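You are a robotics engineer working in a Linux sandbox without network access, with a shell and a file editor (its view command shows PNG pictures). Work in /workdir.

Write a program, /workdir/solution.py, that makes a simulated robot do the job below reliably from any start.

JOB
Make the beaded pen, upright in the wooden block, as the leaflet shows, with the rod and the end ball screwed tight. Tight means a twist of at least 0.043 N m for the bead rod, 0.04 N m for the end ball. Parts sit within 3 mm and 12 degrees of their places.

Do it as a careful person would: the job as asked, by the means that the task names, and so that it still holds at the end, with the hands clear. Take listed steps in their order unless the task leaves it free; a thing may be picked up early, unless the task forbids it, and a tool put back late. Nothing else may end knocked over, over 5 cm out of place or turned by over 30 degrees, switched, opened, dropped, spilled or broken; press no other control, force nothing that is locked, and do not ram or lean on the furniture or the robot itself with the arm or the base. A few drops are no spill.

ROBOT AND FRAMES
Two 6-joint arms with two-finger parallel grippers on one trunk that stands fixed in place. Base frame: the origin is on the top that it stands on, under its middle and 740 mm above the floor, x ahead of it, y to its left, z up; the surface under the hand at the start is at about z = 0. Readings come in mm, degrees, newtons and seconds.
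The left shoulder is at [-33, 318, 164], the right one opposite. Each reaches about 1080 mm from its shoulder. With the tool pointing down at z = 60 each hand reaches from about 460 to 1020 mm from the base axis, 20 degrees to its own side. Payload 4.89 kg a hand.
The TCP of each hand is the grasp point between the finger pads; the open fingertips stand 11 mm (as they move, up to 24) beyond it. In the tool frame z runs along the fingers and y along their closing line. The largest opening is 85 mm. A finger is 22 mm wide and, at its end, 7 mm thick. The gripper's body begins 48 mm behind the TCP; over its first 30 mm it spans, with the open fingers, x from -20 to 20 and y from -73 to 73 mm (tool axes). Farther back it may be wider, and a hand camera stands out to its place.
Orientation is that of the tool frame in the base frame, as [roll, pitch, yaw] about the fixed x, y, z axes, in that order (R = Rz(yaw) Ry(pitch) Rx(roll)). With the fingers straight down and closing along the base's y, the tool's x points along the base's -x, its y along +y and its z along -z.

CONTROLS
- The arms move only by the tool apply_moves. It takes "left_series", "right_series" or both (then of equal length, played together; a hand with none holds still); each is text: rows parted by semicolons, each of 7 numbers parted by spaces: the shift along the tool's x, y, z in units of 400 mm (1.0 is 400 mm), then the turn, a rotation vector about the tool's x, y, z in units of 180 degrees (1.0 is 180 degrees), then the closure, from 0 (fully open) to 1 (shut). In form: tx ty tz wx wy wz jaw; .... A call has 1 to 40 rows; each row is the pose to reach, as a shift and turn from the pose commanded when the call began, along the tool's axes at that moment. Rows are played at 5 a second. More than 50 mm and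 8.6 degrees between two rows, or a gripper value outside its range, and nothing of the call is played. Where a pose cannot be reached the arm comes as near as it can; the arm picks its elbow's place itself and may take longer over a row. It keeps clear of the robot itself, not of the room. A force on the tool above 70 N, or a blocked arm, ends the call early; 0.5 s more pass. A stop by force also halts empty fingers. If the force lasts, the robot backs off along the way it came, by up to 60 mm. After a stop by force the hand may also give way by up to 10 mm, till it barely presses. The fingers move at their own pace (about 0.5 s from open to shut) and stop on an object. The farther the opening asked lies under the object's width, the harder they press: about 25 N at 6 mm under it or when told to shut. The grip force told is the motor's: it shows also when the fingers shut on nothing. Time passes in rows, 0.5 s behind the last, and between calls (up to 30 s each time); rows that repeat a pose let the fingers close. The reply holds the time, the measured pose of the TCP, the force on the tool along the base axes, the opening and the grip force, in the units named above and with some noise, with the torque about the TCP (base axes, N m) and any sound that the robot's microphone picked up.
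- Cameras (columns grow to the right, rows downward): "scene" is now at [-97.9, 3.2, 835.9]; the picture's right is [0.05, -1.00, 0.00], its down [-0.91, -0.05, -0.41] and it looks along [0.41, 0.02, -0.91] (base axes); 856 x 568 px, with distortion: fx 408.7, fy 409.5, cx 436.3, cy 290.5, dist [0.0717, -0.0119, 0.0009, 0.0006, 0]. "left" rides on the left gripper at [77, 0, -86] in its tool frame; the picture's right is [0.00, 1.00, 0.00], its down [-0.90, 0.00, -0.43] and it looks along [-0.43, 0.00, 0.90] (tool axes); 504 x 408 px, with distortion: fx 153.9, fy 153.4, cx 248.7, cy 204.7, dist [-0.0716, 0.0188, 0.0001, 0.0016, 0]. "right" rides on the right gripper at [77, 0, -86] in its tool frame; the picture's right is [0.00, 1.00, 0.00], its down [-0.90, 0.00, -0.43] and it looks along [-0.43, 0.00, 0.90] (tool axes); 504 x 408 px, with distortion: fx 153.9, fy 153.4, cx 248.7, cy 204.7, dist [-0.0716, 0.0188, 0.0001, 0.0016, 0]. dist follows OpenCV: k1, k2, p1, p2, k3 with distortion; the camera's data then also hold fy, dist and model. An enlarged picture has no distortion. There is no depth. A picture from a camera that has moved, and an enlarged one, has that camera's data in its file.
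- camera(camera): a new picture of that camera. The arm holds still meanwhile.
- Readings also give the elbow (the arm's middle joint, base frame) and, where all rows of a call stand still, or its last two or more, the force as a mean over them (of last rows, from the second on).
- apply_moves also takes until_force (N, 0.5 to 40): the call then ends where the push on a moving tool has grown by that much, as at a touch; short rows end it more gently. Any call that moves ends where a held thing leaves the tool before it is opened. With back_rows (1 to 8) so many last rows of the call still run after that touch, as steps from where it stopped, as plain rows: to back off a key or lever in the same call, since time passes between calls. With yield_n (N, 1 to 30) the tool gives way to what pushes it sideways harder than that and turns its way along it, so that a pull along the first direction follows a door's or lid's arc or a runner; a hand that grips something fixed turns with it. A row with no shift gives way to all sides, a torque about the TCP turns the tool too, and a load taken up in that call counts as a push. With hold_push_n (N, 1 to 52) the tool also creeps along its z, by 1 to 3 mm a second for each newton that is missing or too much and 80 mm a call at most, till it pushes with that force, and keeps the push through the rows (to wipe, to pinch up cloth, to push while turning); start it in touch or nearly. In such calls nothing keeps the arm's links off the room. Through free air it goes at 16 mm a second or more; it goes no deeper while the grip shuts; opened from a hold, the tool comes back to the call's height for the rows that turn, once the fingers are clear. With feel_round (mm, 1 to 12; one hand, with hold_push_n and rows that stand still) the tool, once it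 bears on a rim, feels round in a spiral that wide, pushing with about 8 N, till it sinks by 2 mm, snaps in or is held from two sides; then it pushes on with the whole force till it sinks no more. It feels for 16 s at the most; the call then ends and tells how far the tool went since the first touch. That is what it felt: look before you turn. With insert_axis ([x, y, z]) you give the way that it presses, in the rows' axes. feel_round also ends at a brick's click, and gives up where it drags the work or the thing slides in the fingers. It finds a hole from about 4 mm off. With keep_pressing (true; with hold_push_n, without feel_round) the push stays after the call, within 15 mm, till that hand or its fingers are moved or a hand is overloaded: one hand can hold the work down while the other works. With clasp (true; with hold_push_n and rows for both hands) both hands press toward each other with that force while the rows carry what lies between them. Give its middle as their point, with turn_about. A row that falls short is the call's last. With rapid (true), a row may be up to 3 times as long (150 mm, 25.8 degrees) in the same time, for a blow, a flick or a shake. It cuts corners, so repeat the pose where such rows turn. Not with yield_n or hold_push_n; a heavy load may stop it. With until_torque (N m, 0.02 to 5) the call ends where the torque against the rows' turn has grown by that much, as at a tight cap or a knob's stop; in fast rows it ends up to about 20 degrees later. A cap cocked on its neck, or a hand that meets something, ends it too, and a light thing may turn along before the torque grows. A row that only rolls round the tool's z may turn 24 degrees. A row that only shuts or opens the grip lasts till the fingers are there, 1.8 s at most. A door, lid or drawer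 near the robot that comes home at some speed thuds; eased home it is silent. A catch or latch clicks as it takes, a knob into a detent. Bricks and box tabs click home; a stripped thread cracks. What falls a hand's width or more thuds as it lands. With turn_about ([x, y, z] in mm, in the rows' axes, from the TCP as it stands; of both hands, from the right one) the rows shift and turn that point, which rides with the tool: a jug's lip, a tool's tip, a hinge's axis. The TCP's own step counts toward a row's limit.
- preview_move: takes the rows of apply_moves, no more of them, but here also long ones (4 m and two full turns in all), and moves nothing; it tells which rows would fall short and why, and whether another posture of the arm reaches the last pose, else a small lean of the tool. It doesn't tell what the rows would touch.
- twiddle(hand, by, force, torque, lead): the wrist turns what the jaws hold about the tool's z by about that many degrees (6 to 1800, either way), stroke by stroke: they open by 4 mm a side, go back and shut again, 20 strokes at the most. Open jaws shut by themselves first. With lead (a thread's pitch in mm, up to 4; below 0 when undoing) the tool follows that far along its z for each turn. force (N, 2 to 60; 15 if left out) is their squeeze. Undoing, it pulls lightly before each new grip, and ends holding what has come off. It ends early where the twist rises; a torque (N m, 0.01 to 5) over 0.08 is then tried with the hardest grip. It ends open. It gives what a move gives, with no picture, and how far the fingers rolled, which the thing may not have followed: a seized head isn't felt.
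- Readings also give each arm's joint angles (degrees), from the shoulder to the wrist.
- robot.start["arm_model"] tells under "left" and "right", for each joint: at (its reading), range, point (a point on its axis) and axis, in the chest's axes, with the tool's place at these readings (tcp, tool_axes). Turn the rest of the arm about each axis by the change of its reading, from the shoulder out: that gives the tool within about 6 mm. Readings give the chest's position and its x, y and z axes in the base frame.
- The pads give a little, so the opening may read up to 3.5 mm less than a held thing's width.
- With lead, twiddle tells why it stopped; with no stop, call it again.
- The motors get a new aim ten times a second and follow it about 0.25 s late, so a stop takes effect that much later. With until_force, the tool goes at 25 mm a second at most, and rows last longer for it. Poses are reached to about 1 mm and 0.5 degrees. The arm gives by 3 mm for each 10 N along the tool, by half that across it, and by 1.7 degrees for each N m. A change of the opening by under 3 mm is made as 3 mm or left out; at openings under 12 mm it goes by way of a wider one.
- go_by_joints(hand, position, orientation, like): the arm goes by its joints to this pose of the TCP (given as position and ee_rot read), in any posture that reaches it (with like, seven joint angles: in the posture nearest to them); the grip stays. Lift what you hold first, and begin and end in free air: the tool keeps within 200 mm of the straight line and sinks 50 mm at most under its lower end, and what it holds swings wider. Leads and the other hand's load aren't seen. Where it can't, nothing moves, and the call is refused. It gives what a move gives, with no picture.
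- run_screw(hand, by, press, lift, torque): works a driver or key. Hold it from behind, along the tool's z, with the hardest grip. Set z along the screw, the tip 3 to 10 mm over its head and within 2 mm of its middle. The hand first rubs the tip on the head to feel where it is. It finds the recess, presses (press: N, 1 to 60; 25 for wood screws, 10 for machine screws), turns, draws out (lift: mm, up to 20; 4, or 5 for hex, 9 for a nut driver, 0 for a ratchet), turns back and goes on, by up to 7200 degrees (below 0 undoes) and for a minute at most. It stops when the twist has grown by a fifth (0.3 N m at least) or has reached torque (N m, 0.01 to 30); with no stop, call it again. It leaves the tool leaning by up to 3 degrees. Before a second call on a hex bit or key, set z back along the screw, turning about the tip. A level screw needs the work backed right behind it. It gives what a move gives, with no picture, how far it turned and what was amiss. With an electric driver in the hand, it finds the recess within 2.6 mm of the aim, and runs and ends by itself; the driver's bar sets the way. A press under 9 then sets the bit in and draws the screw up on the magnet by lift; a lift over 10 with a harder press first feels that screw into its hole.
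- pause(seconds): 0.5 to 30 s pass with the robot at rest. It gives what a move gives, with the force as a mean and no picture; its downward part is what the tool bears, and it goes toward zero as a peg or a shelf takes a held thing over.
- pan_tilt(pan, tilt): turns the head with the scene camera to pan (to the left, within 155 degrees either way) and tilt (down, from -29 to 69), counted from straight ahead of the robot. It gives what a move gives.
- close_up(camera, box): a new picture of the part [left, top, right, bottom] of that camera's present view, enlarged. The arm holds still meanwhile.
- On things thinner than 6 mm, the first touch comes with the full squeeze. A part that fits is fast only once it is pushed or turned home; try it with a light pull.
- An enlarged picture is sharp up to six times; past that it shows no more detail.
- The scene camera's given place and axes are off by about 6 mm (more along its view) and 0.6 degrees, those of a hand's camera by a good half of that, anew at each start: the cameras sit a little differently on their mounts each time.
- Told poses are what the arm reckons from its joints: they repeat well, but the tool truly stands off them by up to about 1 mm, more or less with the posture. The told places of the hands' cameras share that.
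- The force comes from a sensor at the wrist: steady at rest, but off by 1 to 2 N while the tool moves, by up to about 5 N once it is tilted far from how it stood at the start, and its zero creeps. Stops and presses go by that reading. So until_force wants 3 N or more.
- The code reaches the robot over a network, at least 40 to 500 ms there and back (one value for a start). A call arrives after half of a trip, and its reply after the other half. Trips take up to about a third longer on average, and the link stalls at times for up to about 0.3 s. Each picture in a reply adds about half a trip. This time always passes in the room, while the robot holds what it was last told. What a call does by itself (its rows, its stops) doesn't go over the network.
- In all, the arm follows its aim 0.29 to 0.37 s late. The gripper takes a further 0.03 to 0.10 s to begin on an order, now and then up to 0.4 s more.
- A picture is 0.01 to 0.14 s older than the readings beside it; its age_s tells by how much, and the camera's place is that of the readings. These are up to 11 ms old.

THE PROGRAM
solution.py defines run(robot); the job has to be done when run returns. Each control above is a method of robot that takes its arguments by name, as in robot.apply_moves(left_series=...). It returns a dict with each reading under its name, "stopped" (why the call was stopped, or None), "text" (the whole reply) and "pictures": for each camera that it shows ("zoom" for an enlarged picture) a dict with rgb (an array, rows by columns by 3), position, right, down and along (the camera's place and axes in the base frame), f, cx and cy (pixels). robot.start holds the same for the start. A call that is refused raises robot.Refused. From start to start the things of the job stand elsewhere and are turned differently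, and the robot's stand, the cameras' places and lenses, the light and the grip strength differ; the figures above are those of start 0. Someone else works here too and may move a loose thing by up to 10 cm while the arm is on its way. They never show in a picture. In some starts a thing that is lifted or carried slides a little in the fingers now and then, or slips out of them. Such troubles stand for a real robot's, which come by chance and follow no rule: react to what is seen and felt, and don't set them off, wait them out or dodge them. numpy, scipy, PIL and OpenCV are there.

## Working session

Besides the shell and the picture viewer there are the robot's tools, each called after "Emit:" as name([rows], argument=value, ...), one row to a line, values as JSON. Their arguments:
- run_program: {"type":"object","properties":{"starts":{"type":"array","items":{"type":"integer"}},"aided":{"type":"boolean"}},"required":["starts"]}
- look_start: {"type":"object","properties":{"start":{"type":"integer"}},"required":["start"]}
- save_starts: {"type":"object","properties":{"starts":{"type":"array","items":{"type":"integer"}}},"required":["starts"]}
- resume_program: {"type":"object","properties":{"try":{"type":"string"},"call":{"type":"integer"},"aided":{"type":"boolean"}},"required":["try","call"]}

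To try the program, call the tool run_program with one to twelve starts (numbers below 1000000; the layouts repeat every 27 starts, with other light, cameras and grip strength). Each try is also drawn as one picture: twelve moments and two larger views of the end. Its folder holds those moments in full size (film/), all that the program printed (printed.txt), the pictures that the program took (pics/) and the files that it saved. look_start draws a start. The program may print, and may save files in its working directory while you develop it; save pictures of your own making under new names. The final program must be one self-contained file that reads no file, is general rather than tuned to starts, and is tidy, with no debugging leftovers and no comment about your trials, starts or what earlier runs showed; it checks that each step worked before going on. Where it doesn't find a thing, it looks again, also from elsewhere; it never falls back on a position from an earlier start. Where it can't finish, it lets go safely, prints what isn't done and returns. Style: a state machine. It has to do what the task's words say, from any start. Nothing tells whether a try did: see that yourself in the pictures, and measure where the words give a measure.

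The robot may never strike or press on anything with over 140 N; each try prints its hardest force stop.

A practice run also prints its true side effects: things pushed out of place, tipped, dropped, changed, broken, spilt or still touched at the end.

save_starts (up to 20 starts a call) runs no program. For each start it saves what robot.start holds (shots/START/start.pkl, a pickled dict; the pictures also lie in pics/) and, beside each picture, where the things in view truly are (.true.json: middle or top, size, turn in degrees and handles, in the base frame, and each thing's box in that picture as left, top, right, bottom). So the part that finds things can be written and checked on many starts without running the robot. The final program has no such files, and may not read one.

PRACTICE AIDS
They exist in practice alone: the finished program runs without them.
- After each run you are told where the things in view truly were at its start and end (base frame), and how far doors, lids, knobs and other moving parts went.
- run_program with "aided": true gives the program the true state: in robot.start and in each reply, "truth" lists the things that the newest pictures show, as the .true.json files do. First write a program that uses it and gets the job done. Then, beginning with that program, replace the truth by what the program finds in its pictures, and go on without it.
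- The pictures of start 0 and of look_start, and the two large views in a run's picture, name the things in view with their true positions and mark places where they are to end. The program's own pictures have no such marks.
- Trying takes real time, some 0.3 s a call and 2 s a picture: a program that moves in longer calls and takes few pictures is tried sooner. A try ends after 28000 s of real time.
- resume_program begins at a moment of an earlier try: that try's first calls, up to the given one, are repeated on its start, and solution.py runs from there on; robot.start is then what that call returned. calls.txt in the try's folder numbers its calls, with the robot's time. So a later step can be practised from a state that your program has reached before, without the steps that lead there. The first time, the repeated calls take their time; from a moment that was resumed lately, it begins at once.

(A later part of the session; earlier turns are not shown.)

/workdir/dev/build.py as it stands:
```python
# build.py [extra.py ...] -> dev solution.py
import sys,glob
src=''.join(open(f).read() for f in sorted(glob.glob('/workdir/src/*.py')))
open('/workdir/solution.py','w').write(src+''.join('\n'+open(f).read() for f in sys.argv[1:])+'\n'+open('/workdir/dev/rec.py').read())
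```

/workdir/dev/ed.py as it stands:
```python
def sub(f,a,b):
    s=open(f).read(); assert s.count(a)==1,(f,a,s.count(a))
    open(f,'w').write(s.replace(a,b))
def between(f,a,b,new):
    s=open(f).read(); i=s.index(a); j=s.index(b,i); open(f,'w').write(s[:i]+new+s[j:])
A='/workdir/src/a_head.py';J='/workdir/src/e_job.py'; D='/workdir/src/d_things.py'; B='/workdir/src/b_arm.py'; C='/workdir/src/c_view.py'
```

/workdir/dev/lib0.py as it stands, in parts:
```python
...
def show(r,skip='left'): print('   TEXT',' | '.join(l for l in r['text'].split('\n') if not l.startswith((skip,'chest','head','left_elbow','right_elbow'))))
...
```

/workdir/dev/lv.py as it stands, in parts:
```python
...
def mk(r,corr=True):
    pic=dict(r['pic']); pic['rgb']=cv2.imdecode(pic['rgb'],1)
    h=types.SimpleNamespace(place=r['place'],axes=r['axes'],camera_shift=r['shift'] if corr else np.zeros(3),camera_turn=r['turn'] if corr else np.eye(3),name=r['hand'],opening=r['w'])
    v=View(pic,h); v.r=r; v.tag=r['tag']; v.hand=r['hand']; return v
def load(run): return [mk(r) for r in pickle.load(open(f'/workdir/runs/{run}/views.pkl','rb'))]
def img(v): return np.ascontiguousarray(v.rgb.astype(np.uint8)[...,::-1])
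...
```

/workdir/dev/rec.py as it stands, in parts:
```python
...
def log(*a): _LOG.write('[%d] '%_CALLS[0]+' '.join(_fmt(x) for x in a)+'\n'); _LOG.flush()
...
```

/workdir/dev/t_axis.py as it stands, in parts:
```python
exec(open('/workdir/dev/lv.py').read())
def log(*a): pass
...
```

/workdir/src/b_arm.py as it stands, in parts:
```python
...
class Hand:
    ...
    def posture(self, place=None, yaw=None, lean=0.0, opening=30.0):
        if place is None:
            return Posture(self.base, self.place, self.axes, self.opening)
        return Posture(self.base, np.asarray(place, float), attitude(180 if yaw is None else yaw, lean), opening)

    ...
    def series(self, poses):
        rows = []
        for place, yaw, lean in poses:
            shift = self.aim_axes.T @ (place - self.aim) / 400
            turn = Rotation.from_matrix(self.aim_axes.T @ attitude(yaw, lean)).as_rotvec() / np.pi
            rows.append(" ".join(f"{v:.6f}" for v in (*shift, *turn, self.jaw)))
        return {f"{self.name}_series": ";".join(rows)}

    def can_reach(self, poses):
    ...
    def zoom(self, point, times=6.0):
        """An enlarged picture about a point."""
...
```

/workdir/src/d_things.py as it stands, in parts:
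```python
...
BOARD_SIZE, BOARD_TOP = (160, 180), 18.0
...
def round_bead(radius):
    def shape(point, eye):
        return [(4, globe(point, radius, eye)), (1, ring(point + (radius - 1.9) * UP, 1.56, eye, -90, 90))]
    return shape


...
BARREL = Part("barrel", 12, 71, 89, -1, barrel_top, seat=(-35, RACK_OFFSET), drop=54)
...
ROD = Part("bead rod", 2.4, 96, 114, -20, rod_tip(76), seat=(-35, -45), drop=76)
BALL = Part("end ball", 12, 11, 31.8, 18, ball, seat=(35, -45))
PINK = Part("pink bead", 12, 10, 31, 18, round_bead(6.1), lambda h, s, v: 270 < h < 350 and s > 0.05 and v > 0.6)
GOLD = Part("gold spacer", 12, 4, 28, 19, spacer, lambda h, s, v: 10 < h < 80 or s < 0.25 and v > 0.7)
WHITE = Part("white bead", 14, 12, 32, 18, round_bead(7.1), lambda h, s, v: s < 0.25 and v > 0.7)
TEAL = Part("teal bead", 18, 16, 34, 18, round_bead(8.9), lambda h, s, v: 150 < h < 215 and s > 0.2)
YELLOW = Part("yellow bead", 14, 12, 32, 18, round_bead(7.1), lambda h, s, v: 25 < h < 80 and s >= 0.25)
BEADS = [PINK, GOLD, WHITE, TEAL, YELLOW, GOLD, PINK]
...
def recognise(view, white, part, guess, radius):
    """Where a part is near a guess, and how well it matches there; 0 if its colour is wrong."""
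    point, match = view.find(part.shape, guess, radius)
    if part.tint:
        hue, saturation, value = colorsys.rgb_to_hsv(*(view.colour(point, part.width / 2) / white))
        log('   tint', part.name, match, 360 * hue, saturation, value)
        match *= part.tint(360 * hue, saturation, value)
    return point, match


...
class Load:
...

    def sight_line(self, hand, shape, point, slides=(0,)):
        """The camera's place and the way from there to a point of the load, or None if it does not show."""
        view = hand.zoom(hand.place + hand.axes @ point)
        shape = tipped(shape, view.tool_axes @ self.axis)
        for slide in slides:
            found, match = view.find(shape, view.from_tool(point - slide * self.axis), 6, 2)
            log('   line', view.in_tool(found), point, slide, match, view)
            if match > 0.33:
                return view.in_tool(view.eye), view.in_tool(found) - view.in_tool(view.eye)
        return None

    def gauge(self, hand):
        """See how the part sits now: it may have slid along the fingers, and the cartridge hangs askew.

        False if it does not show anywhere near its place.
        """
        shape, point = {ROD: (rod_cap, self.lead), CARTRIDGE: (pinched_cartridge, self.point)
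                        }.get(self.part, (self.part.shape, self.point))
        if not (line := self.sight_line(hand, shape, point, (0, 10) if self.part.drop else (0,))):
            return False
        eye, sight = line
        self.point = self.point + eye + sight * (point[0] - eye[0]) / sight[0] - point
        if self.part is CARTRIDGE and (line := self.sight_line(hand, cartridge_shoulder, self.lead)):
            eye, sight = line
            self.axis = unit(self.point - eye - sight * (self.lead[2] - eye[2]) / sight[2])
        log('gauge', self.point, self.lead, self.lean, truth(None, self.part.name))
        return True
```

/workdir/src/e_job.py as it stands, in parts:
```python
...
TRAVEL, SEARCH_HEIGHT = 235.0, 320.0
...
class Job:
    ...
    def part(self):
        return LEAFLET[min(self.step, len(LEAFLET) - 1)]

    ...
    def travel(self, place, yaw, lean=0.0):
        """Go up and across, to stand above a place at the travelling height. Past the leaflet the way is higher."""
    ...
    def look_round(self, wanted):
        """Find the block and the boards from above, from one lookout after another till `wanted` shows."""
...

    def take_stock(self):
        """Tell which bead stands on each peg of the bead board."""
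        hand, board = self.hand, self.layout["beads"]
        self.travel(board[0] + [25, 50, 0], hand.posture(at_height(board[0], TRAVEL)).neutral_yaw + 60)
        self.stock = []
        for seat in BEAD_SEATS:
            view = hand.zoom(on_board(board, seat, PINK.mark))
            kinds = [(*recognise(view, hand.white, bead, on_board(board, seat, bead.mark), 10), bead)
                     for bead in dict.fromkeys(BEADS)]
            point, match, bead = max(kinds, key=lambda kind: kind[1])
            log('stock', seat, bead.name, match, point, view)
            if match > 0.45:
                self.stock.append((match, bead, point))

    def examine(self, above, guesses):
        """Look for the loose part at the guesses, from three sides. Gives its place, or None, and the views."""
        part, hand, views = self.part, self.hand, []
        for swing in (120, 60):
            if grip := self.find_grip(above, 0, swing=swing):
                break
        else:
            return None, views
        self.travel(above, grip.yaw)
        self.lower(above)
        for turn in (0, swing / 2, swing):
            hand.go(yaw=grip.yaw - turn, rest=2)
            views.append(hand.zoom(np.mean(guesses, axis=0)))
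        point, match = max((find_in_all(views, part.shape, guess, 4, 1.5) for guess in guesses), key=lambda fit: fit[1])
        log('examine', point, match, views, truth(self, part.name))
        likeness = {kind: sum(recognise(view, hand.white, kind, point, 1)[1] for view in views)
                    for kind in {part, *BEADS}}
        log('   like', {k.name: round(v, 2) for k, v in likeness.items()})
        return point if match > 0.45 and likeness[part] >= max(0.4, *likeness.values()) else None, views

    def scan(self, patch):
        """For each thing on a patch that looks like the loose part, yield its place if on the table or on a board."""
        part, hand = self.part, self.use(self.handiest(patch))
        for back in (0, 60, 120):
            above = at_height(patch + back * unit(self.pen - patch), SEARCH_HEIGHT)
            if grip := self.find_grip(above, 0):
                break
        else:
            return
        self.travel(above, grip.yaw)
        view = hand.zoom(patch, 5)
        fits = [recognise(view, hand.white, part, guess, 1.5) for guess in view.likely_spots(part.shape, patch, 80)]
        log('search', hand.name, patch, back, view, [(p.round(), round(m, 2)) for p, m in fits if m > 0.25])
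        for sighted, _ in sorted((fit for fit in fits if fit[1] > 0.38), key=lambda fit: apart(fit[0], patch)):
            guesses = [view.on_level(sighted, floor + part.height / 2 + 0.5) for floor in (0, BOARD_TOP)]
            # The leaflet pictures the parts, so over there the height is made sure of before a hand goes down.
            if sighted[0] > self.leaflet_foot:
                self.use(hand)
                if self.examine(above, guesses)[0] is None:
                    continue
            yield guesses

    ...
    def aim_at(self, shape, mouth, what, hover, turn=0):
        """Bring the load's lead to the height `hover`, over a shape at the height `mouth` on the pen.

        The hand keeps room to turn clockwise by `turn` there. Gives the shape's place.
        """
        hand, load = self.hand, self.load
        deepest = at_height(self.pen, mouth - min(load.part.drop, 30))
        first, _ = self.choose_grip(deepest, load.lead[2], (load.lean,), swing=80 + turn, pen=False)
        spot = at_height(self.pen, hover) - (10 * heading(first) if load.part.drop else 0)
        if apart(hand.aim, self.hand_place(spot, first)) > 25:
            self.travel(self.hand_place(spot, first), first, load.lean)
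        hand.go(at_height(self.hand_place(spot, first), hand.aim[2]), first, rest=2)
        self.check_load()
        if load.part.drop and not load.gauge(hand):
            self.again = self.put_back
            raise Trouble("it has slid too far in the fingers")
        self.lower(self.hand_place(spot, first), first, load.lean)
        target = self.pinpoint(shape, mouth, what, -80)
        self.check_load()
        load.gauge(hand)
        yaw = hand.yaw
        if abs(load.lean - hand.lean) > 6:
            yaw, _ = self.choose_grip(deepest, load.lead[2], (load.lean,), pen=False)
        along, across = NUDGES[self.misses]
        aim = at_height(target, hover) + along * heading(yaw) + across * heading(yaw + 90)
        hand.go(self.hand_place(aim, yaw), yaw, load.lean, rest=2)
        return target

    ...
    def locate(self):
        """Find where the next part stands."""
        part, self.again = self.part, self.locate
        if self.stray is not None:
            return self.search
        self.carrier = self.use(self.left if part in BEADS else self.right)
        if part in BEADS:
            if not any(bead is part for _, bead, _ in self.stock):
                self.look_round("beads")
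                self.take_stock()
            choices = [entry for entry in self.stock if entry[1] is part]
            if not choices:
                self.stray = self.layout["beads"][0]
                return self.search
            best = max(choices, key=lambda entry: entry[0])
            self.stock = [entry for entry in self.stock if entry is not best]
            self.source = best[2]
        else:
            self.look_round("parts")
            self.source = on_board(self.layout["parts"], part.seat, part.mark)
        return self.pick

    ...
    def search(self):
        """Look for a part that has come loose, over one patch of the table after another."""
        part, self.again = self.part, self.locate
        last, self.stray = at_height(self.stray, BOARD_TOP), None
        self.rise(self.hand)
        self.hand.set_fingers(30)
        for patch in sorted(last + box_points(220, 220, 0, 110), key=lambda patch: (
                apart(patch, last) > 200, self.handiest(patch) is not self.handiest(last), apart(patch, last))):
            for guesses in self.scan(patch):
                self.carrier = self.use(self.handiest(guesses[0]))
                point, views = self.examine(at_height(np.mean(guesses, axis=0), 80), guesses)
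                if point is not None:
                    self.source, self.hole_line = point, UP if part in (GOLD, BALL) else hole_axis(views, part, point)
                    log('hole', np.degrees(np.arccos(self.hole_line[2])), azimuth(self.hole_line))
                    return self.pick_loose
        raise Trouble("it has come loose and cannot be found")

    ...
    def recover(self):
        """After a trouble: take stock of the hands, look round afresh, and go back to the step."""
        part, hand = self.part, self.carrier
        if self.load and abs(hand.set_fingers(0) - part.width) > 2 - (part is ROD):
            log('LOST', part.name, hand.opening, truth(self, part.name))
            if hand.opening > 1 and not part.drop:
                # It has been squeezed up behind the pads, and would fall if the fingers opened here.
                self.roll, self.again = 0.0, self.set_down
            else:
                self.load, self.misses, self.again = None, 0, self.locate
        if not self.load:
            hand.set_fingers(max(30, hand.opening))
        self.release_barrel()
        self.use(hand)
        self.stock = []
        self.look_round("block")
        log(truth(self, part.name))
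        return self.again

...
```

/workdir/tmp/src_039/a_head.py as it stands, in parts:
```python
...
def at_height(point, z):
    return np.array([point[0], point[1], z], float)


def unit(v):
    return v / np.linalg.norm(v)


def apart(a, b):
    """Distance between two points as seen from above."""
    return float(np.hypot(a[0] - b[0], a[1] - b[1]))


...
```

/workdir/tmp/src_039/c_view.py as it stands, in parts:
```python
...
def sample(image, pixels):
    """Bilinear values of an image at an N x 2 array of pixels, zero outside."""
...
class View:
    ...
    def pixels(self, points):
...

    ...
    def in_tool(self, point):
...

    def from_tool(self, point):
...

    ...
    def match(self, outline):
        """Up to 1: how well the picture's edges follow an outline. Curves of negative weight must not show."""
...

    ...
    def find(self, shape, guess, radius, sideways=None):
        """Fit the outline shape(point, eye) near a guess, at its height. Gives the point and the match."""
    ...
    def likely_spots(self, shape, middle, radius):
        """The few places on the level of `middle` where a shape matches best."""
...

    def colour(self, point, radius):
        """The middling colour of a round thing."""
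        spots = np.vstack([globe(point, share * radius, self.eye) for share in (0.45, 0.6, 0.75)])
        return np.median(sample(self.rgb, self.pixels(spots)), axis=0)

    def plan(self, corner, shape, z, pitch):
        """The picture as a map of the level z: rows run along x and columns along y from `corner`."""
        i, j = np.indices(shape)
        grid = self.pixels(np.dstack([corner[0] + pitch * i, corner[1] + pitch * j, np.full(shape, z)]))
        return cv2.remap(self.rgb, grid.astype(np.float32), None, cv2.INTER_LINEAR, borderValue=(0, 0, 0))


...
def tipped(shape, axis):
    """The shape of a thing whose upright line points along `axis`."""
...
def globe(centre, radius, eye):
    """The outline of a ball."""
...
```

View /workdir/tmp/a.png

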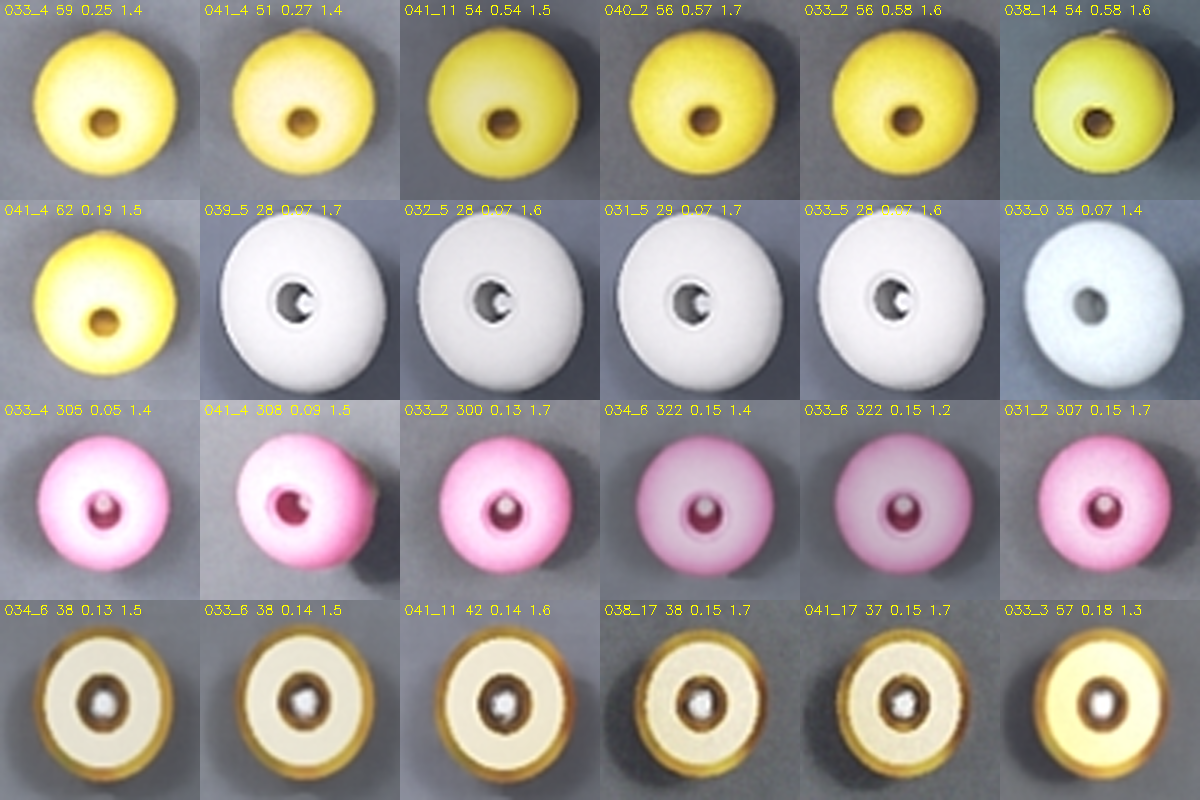

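```bash
cd /workdir && cat > dev/t_col.py <<'E'
exec(open('/workdir/dev/lv.py').read())
import re,collections,os
if not os.path.exists('tmp/col.pkl'):
  rows=[]
  for f in sorted(glob.glob('runs/03[0-9]_*/log.txt')+glob.glob('runs/04*/log.txt')):
    L=open(f).read().split('\n'); R=None
    for i,l in enumerate(L):
        m=re.match(r'\[\d+\] stock \((.*?)\) (pink bead|white bead|gold spacer|teal bead|yellow bead) (\S+) \[(.*?)\] #(\d+)',l)
        k=re.match(r'\[\d+\] (pick|check) (pink bead|white bead|gold spacer|teal bead|yellow bead) \[(.*?)\] \[.*?\] (\S+) #(\d+)',l)
        if m: kind,name,match,p,idx='stock',m[2],float(m[3]),m[4],int(m[5])
        elif k: kind,name,match,p,idx=k[1],k[2],float(k[4]),k[3],int(k[5])
        else: continue
        R=R or pickle.load(open(f.replace('log.txt','views.pkl'),'rb'))
        p=np.array(p.split(),float); v=mk(R[idx])
        if match<0.5:
            if kind!='stock': continue
            # distractors
            q,mm=v.find(PINK.shape,at_height(p,31),4); q2,m2=v.find(WHITE.shape,at_height(p,32),4)
            if max(mm,m2)<0.6: continue
            name,p,rad=('other',q,6) if mm>m2 else ('other',q2,7)
        else: rad=[b for b in BEADS if b.name==name][0].width/2
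        S=np.array([sample(v.rgb,v.pixels(globe(p,s*rad,v.eye))) for s in (0.45,0.6,0.75,0.8,0.85,0.9)])
        rows.append((f.split('/')[1],kind,name,S,v.r['white'],idx))
  pickle.dump(rows,open('tmp/col.pkl','wb'))
rows=pickle.load(open('tmp/col.pkl','rb'))
def old(S,w): return np.median(S[:3].reshape(-1,3),0)/w
def rim(S,w): return np.median(S[4],0)/w
def rim9(S,w): return np.median(S[5],0)/w
def top(S,w):
    c=S[[1,2,4]].reshape(-1,3)/w; s=np.ptp(c,axis=1); return np.median(c[s>=np.percentile(s,60)],0)
for fn in (old,rim,rim9,top):
    print(fn.__name__)
    res=collections.defaultdict(list)
    for run,kind,name,S,w,idx in rows:
        h,s,v=colorsys.rgb_to_hsv(*fn(S,w)); 
        if name=='white bead' and run=='041_start4' and 40<h*360<70 and s>.15: name='yellow bead'
        if name=='other': name='black' if v<0.75 and s<.4 else 'red'
        res[name].append(((360*h+60)%360-60 if name!='pink bead' else 360*h,s,v))
    for k in sorted(res):
        a=np.array(res[k]); print('  ',k,len(a),'h',np.percentile(a[:,0],[0,2,98,100]).round(),'s',np.percentile(a[:,1],[0,2,98,100]).round(2),'v',np.percentile(a[:,2],[0,2,100]).round(2))
E
rm -f tmp/col.pkl; python3 dev/t_col.py
```

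```text
old
   black 63 h [226. 229. 244. 247.] s [0.08 0.08 0.22 0.22] v [0.3  0.35 0.55]
   gold spacer 222 h [-54.  29. 106. 257.] s [0.   0.02 0.67 0.68] v [0.55 0.61 2.09]
   pink bead 221 h [300. 310. 342. 344.] s [0.05 0.13 0.5  0.52] v [0.67 0.72 1.95]
   red 77 h [-5. -4. -1. -0.] s [0.58 0.59 0.73 0.73] v [0.99 1.1  1.92]
   teal bead 111 h [179. 180. 185. 185.] s [0.36 0.37 0.57 0.57] v [0.52 0.55 1.69]
   white bead 106 h [-45. -40. 268. 297.] s [0.   0.01 0.11 0.15] v [0.71 0.77 2.08]
   yellow bead 113 h [36. 37. 59. 62.] s [0.19 0.27 0.73 0.74] v [0.74 0.79 1.84]
rim
   black 63 h [227. 227. 243. 246.] s [0.1  0.11 0.23 0.24] v [0.29 0.32 0.53]
   gold spacer 222 h [ 19.  32.  50. 279.] s [0.02 0.24 0.66 0.67] v [0.6  0.69 1.68]
   pink bead 221 h [309. 317. 342. 345.] s [0.17 0.22 0.5  0.51] v [0.67 0.7  1.79]
   red 77 h [-6. -5. -1. -1.] s [0.67 0.69 0.74 0.75] v [0.88 0.99 1.78]
   teal bead 111 h [172. 179. 189. 191.] s [0.28 0.3  0.56 0.56] v [0.52 0.53 1.42]
   white bead 106 h [-48. -32. 291. 298.] s [0.   0.01 0.12 0.13] v [0.7  0.76 1.93]
   yellow bead 113 h [37. 37. 56. 61.] s [0.46 0.54 0.73 0.74] v [0.78 0.81 1.71]
rim9
   black 63 h [225. 226. 243. 252.] s [0.1  0.1  0.22 0.23] v [0.29 0.32 0.53]
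   gold spacer 222 h [ 28.  31.  54. 234.] s [0.05 0.45 0.68 0.7 ] v [0.55 0.71 1.55]
   pink bead 221 h [314. 320. 343. 346.] s [0.22 0.25 0.5  0.51] v [0.68 0.71 1.72]
   red 77 h [-6. -5. -2. -2.] s [0.68 0.69 0.73 0.74] v [0.83 0.94 1.68]
   teal bead 111 h [175. 176. 192. 193.] s [0.19 0.26 0.54 0.54] v [0.49 0.52 1.35]
   white bead 106 h [-59. -24. 282. 299.] s [0.   0.01 0.13 0.14] v [0.7  0.77 1.87]
   yellow bead 113 h [36. 37. 54. 60.] s [0.53 0.58 0.72 0.73] v [0.75 0.82 1.67]
top
   black 63 h [223. 226. 238. 238.] s [0.12 0.13 0.25 0.26] v [0.29 0.31 0.52]
   gold spacer 222 h [-49.  32.  55. 290.] s [0.01 0.34 0.67 0.68] v [0.67 0.77 1.99]
   pink bead 221 h [308. 321. 342. 343.] s [0.16 0.23 0.51 0.52] v [0.74 0.82 1.87]
   red 77 h [-5. -4. -2. -2.] s [0.69 0.69 0.73 0.73] v [0.99 1.09 2.02]
   teal bead 111 h [173. 174. 185. 186.] s [0.33 0.34 0.57 0.57] v [0.61 0.67 1.76]
   white bead 106 h [-44. -28. 261. 294.] s [0.01 0.01 0.14 0.14] v [0.79 0.86 2.13]
   yellow bead 113 h [38. 39. 56. 61.] s [0.48 0.52 0.73 0.74] v [0.85 0.89 1.87]
```

```bash
cd /workdir && python3 - <<'E'
exec(open('/workdir/dev/ed.py').read())
sub(B,'''.as_rotvec() / np.pi
''','''.as_rotvec() / np.pi
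            if abs(yaw - self.yaw) > 180:
                turn -= 2 * unit(turn)
''')
between(D,'    def sight_line(','    def gauge(','''    def sight_line(self, hand, shape, point, slides=(0,)):
        """The camera's place and the way from there to a point of the load, or None if it does not show."""
        view = hand.zoom(hand.place + hand.axes @ point)
        shape = tipped(shape, view.tool_axes @ self.axis)
        found, match = max((view.find(shape, view.from_tool(point - slide * self.axis), 6, 2) for slide in slides),
                           key=lambda fit: fit[1])
        log('   line', view.in_tool(found), point, match, view)
        eye = view.in_tool(view.eye)
        return (eye, view.in_tool(found) - eye) if match > 0.33 else None

''')
sub(J,'if load.part.drop and not load.gauge(hand):','if load.part in (BARREL, ROD) and not load.gauge(hand):')
between(J,'            if hand.opening > 1 and not part.drop:','        if not self.load:','''            if hand.opening > 1:
                # It is caught somewhere else between the fingers, and would fall if they opened here.
                self.roll, self.again = 0.0, self.put_back if part.drop else self.set_down
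            else:
                self.load, self.misses, self.again = None, 0, self.locate
''')
between(C,'    def colour(self','    def plan(','''    def colour(self, point, radius, white):
        """Hue, saturation and brightness of a round thing where it is most colourful; highlights bleach the rest."""
        spots = np.vstack([globe(point, share * radius, self.eye) for share in (0.6, 0.75, 0.85)])
        colours = sample(self.rgb, self.pixels(spots)) / white
        chroma = np.ptp(colours, axis=1)
        hue, saturation, value = colorsys.rgb_to_hsv(*np.median(colours[chroma >= np.percentile(chroma, 60)], axis=0))
        return 360 * hue, saturation, value

''')
between(D,'    if part.tint:','    return point, match','''    if part.tint:
        log('   tint', part.name, match, *view.colour(point, part.width / 2, white))
        match *= part.tint(*view.colour(point, part.width / 2, white))
''')
sub(D,'270 < h < 350 and s > 0.05 and v > 0.6','285 < h < 349 and s > 0.08 and v > 0.6')
sub(D,'round_bead(7.1), lambda h, s, v: s < 0.25 and v > 0.7','round_bead(7.1), lambda h, s, v: s < 0.27 and v > 0.65')
sub(D,'25 < h < 80 and s >= 0.25','25 < h < 80 and s >= 0.27')
sub(J,'match > 0.45 and likeness','match > 0.35 and likeness')
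sub(J,'''        fits = [recognise(view, hand.white, part, guess, 1.5) for guess in view.likely_spots(part.shape, patch, 80)]
''','''        fits = [view.find(part.shape, guess, 1.5) for guess in view.likely_spots(part.shape, patch, 80)]
''')
sub(J,'''        for sighted, _ in sorted((fit for fit in fits if fit[1] > 0.38), key=lambda fit: apart(fit[0], patch)):
''','''        for sighted, match in sorted(fits, key=lambda fit: apart(fit[0], patch)):
            if match < 0.45 or any(apart(sighted, spot) < 7 for spot in known):
                continue
            known.append(sighted)
''')
sub(J,'''    def scan(self, patch):
        """For each thing on a patch that looks like the loose part, yield its place if on the table or on a board."""''','''    def scan(self, patch, known):
        """For each new thing on a patch that is shaped like the loose part, yield the places where it may lie."""''')
sub(J,'for guesses in self.scan(patch):','for guesses in self.scan(patch, known):')
sub(J,'''        last, self.stray = at_height(self.stray, BOARD_TOP), None
''','''        last, self.stray = at_height(self.stray, BOARD_TOP), None
        known = [point for _, _, point in self.stock]
''')
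between(J,'    def take_stock(self','        self.stock = []\n        for seat','''    def take_stock(self, turn):
        """Tell which bead stands on each peg of the bead board, with the camera turned aside by `turn`."""
        self.look_round("beads")
        hand, board = self.hand, self.layout["beads"]
        self.travel(board[0] + [25, 50, 0], hand.posture(at_height(board[0], TRAVEL)).neutral_yaw + turn)
''')
between(J,'            if not any(bead is part','            best = max(choices','''            for turn in (60, -30):
                if not any(bead is part for _, bead, _ in self.stock):
                    self.take_stock(turn)
            choices = [entry for entry in self.stock if entry[1] is part]
            if not choices:
                self.stray = self.layout["beads"][0]
                return self.search
''')
E
cat > dev/t_x.py <<'E'
exec(open('/workdir/dev/lv.py').read())
def log(*a): print(*a)
R=pickle.load(open('runs/041_start4/views.pkl','rb'))
for i,p in ((124,[351,-116,18]),(128,[348,-121,18]),(164,[348,-121,18])):
    v=mk(R[i]); print(recognise(v,v.r['white'],PINK,np.array(p,float),8))
E
python3 dev/t_x.py; python3 dev/build.py; grep -n "MOVED\|leaflet" runs/041_start17/log.txt | grep -i "leaf" | cut -c1-150
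```

```text
   tint pink bead 0.6719308394071399 322.6981569871485 0.180843847525618 1.2669663389796946
(array([ 351.33, -116.38,   18.  ]), np.float64(0.6719308394071399))
   tint pink bead 0.6640251162987078 289.83170256877776 0.09096800442109526 1.28699549162635
(array([ 348.19, -121.59,   18.  ]), np.float64(0.6640251162987078))
   tint pink bead 0.6831479416206715 317.17693967279513 0.19153778787048464 1.3875043837741905
(array([ 347.53, -120.99,   18.  ]), np.float64(0.6831479416206715))
```

```bash
cd /workdir && wc -l src/*.py && cat src/a_head.py src/b_arm.py
```

```text
   50 src/a_head.py
  219 src/b_arm.py
  185 src/c_view.py
  231 src/d_things.py
  752 src/e_job.py
 1437 total
"""Assemble the beaded pen in its wooden block.

Lengths are in mm, angles in degrees, and places in the base frame unless said otherwise.
"""
import colorsys
from collections import Counter, namedtuple
from itertools import product

import cv2
import numpy as np
from scipy.ndimage import maximum_filter
from scipy.optimize import least_squares, minimize
from scipy.spatial.transform import Rotation

UP = np.array([0.0, 0.0, 1.0])


class Trouble(Exception):
    """A step did not work out; the message says what was seen or felt."""


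def heading(degrees):
    a = np.radians(degrees)
    return np.array([np.cos(a), np.sin(a), 0.0])


def azimuth(v):
    return float(np.degrees(np.arctan2(v[1], v[0])))


def at_height(point, z):
    return np.array([point[0], point[1], z], float)


def unit(v):
    return v / np.linalg.norm(v)


def apart(a, b):
    """Distance between two points as seen from above."""
    return float(np.hypot(a[0] - b[0], a[1] - b[1]))


def attitude(yaw, lean=0.0):
    """Tool axes with the camera toward azimuth `yaw` and the fingers tipped that way by `lean`."""
    c, s = np.cos(np.radians(lean)), np.sin(np.radians(lean))
    x, z = c * heading(yaw) + s * UP, s * heading(yaw) - c * UP
    return np.column_stack([x, np.cross(z, x), z])


# --------------------------------------------------------------------------- the arms

SIDE = {"left": 1, "right": -1}
UPPER_ARM, FOREARM, WRIST_OFFSET, WRIST_LINK, TOOL_LENGTH = 425.0, 392.0, 134.0, 100.0, 242.0
FULL_OPENING = 85.0
FINGERTIP, HALF_FINGER = 24.0, 11.0
CAMERA_IN_TOOL = np.array([77.0, 0.0, -86.0])
CAMERA_AXES_IN_TOOL = np.array([[0, 1, 0], [-0.9028, 0, -0.43], [-0.43, 0, 0.9028]]).T


def capsule(a, b, radius):
    """A rounded bar as a chain of balls: rows of x, y, z, radius."""
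    a, b = np.asarray(a, float), np.asarray(b, float)
    count = int(np.linalg.norm(b - a) / max(0.6 * radius, 8.0)) + 2
    return np.column_stack([np.linspace(a, b, count), np.full(count, radius)])


def gap(first, second):
    """The least free space between two sets of balls."""
    reach = np.linalg.norm(first[:, None, :3] - second[None, :, :3], axis=2)
    return float((reach - first[:, None, 3] - second[None, :, 3]).min())


MAST = np.vstack([capsule([-10, 0, 0], [-65, 0, 800], 28), capsule([0, 0, 60], [60, 0, 60], 30)])
LEAFLET_HEIGHT = 275.0


class Posture:
    """How an arm stands, elbow up, with its tool at a pose; `fits` tells if its joints allow it."""

    def __init__(self, base, place, axes, opening):
        side = np.sign(base[1])
        x, y, z = axes.T
        centre = place - TOOL_LENGTH * z
        reach = max(apart(centre, base), WRIST_OFFSET)
        swing = np.arctan2(centre[1] - base[1], centre[0] - base[0]) + side * np.arcsin(WRIST_OFFSET / reach)
        ahead = heading(np.degrees(swing))
        inward = side * np.cross(ahead, UP)
        link = unit(side * np.cross(inward, z) + 1e-9)
        wrist = centre - WRIST_LINK * link - WRIST_OFFSET * inward
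        out, rise = (wrist - base) @ ahead, wrist[2] - base[2]
        cos_elbow = (out ** 2 + rise ** 2 - UPPER_ARM ** 2 - FOREARM ** 2) / (2 * UPPER_ARM * FOREARM)
        bend = np.arccos(np.clip(cos_elbow, -1, 1))
        lift = np.arctan2(out, rise) - np.arctan2(FOREARM * np.sin(bend), UPPER_ARM + FOREARM * np.cos(bend))
        elbow = base + UPPER_ARM * (np.sin(lift) * ahead + np.cos(lift) * UP)
        pitch = np.degrees(lift + bend + np.arctan2(link[2], link @ ahead))
        roll = np.degrees(np.arctan2(np.cross(link, x) @ z, -link @ x))
        self.neutral_yaw = np.degrees(swing) + 180
        self.fits = (reach > WRIST_OFFSET + 10 and 12 < np.degrees(bend) < 160 and abs(np.degrees(lift)) < 90
                     and pitch > -60 and abs(z @ inward) < 0.975 and abs(roll) < 165)
        self.root = np.vstack([capsule(base - 160 * UP, base - 90 * UP, 72),
                               capsule(base - 40 * UP, base + 20 * UP, 60),
                               capsule(base, base + 155 * inward, 60),
                               capsule(base + 138 * inward, elbow + 138 * inward, 50)])
        self.limb = np.vstack([capsule(elbow + 150 * inward, elbow + 10 * inward, 58), capsule(elbow, wrist, 42)])
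        self.wrist = np.vstack([capsule(wrist - 10 * inward, wrist + WRIST_OFFSET * inward, 42),
                                capsule(centre - 120 * link, centre + 10 * link, 42),
                                capsule(centre - 20 * z, place - 105 * z, 42)])
        half = opening / 2
        self.tool = np.vstack([capsule(place - 70 * z - 38 * y, place - 70 * z + 38 * y, 26),
                               capsule(place - 92 * z + 80 * x, place - 100 * z + 40 * x, 27)]
                              + [capsule(place + 12 * z + s * (half + 4) * y, place - 45 * z + s * (half + 26) * y, 12)
                                 for s in (-1, 1)])

    def room(self, obstacles, leaflet_foot):
        """The least free space round the arm; negative if the pose is out of reach.

        The leaflet slopes up and away from the line x = `leaflet_foot`. Its width is not known, so the space
        behind that slope counts against a pose without ruling it out.
        """
        if not self.fits:
            return -1000.0
        arm = np.vstack([self.limb, self.wrist])
        x, _, z, radius = (moving := np.vstack([arm, self.tool])).T
        to_leaflet = (np.maximum(0.9 * (leaflet_foot - x) + 0.45 * z, z - LEAFLET_HEIGHT) - radius).min()
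        return min(gap(np.vstack([self.wrist, self.tool]), self.root), gap(moving, obstacles),
                   2 * ((arm[:, 2] - arm[:, 3]).min() - 35), max(to_leaflet, to_leaflet / 20))


class Hand:
    """One arm: keeps track of its commanded pose, and turns absolute poses into rows."""

    def __init__(self, robot, name, readings):
        self.robot, self.name, self.readings = robot, name, readings
        self.base = np.array(robot.start["arm_model"][name]["point"][0]) + readings["chest position"]
        self.aim, self.aim_axes = self.place, self.axes
        self.jaw = float(np.clip(1 - self.opening / FULL_OPENING, 0, 1))
        self.camera_shift, self.camera_turn = np.zeros(3), np.eye(3)
        self.white, self.parked, self.calibrated = np.ones(3), False, False
        self.yaw = self.lean = 0.0
        self.take_bearings(self.posture().neutral_yaw)

    def reading(self, what):
        return np.array(self.readings[f"{self.name}_{what}"], float)

    @property
    def place(self):
        return self.reading("position")

    @property
    def axes(self):
        return Rotation.from_euler("xyz", self.reading("ee_rot"), degrees=True).as_matrix()

    @property
    def opening(self):
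        return float(self.reading("opening"))

    def posture(self, place=None, yaw=None, lean=0.0, opening=30.0):
        if place is None:
            return Posture(self.base, self.place, self.axes, self.opening)
        return Posture(self.base, np.asarray(place, float), attitude(180 if yaw is None else yaw, lean), opening)

    def take_bearings(self, near_yaw):
        """Set yaw and lean from the readings, with the yaw counted on from `near_yaw`."""
        _, y, z = self.axes.T
        yaw = np.degrees(np.arctan2(y[0], -y[1]))
        self.yaw = near_yaw + (yaw - near_yaw + 180) % 360 - 180
        self.lean = np.degrees(np.arctan2(z @ heading(yaw), -z[2]))

    def series(self, poses):
        rows = []
        for place, yaw, lean in poses:
            shift = self.aim_axes.T @ (place - self.aim) / 400
            turn = Rotation.from_matrix(self.aim_axes.T @ attitude(yaw, lean)).as_rotvec() / np.pi
            if abs(yaw - self.yaw) > 180:
                turn -= 2 * unit(turn)
            rows.append(" ".join(f"{v:.6f}" for v in (*shift, *turn, self.jaw)))
        return {f"{self.name}_series": ";".join(rows)}

    def can_reach(self, poses):
        return "every row is in reach" in self.robot.preview_move(**self.series(poses))["text"]

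    def play(self, poses, **options):
        """Run one call through the (place, yaw, lean) poses. True if it simply ended at the last one."""
        reply = self.robot.apply_moves(**self.series(poses), **options)
        self.readings.update(reply)
        place, yaw, lean = poses[-1]
        miss = Rotation.from_matrix(self.axes @ attitude(yaw, lean).T).as_rotvec()
        if (reply["stopped"] or "hold_push_n" in options
                or np.linalg.norm(self.place - place) > 4 or np.linalg.norm(miss) > 0.035):
            self.aim, self.aim_axes = self.place, self.axes
            self.take_bearings((self.yaw + yaw) / 2)
            if "left the tool" in (reply["stopped"] or ""):
                raise Trouble(f"it slipped out of the {self.name} hand")
            return False
        # The readings scatter about the commanded pose, so its estimate follows them only slowly.
        trust = 0.25 if np.linalg.norm(self.reading("contact_force")) < 3 else 0.0
        self.aim = place + trust * (self.place - place)
        self.aim_axes = Rotation.from_rotvec(trust * miss).as_matrix() @ attitude(yaw, lean)
        self.yaw, self.lean = yaw, lean
        return True

    def slide(self, place=None, yaw=None, lean=None, opening=None, step=40.0, turn_step=8.0, about=None,
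              rest=1, **options):
        """Go straight to a pose, or swing round the upright line through `about`. True if it got there."""
        start = np.array([*self.aim, self.yaw, self.lean])
        goal = np.array([*(self.aim if place is None else place),
                         self.yaw if yaw is None else yaw, self.lean if lean is None else lean])
        if opening is not None:
            self.jaw = float(np.clip(1 - opening / FULL_OPENING, 0, 1))
        change = goal - start
        count = int(max(1, np.ceil(np.linalg.norm(change[:3]) / step), np.ceil(np.hypot(*change[3:]) / turn_step)))
        poses = []
        for row in np.linspace(start, goal, count + 1)[1:]:
            if about is not None:
                row[:3] = about + Rotation.from_rotvec(UP * np.radians(row[3] - start[3])).apply(row[:3] - about)
            poses.append((row[:3], row[3], row[4]))
        per_call = int(min(36, 160 * count / max(np.hypot(*change[3:]), 1e-6)))
        for first in range(0, count, per_call):
            batch = poses[first:first + per_call]
            if not self.play(batch + batch[-1:] * rest, **options):
                return False
        return True

    def go(self, place=None, yaw=None, lean=None, opening=None, **pace):
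        """A move through free air, which has to arrive."""
        if not self.slide(place, yaw, lean, opening, **pace):
            raise Trouble(f"the {self.name} hand did not arrive ({self.readings['stopped'] or 'it fell short'})")

    def feel(self, place, force=4.0, step=2.0):
        """Creep toward a place. True if something stopped the hand on the way."""
        return not self.slide(place, step=step, until_force=force)

    def press(self, force, search):
        """Push along the tool till it sinks no more, feeling round for the way in where it bears on a rim."""
        self.play([(self.aim, self.yaw, self.lean)] * 10, hold_push_n=force, feel_round=search)

    def push(self):
        """The upward force on the tool at rest."""
        self.readings.update(self.robot.pause(seconds=1))
        return float(self.reading("contact_force")[2])

    def set_fingers(self, opening):
        self.slide(opening=opening, rest=2)
        return self.opening

    def twist(self, axis):
        """The torque on the tool about an upright line; positive where it resists a clockwise turn."""
        felt = []
        for _ in range(4):
            self.readings.update(self.robot.pause(seconds=0.5))
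            felt.append(self.reading("torque")[2] + np.cross(self.place - axis, self.reading("contact_force"))[2] / 1000)
        log('   felt', np.array(felt))
        return float(np.mean(felt))

    def look(self):
        return View(self.robot.camera(camera=self.name)["pictures"][self.name], self)

    def zoom(self, point, times=6.0):
        """An enlarged picture about a point."""
        lens = self.robot.start["pictures"][self.name]
        height, width = lens["rgb"].shape[:2]
        seen = CAMERA_AXES_IN_TOOL.T @ (self.axes.T @ (point - self.place) - CAMERA_IN_TOOL)
        half = np.array([width, height]) / (2 * times)
        middle = np.clip(to_pixels(seen, lens), half, [width, height] - half)
        box = [int(round(v)) for v in (*(middle - half), *(middle + half))]
        return View(self.robot.close_up(camera=self.name, box=box)["pictures"]["zoom"], self)
```

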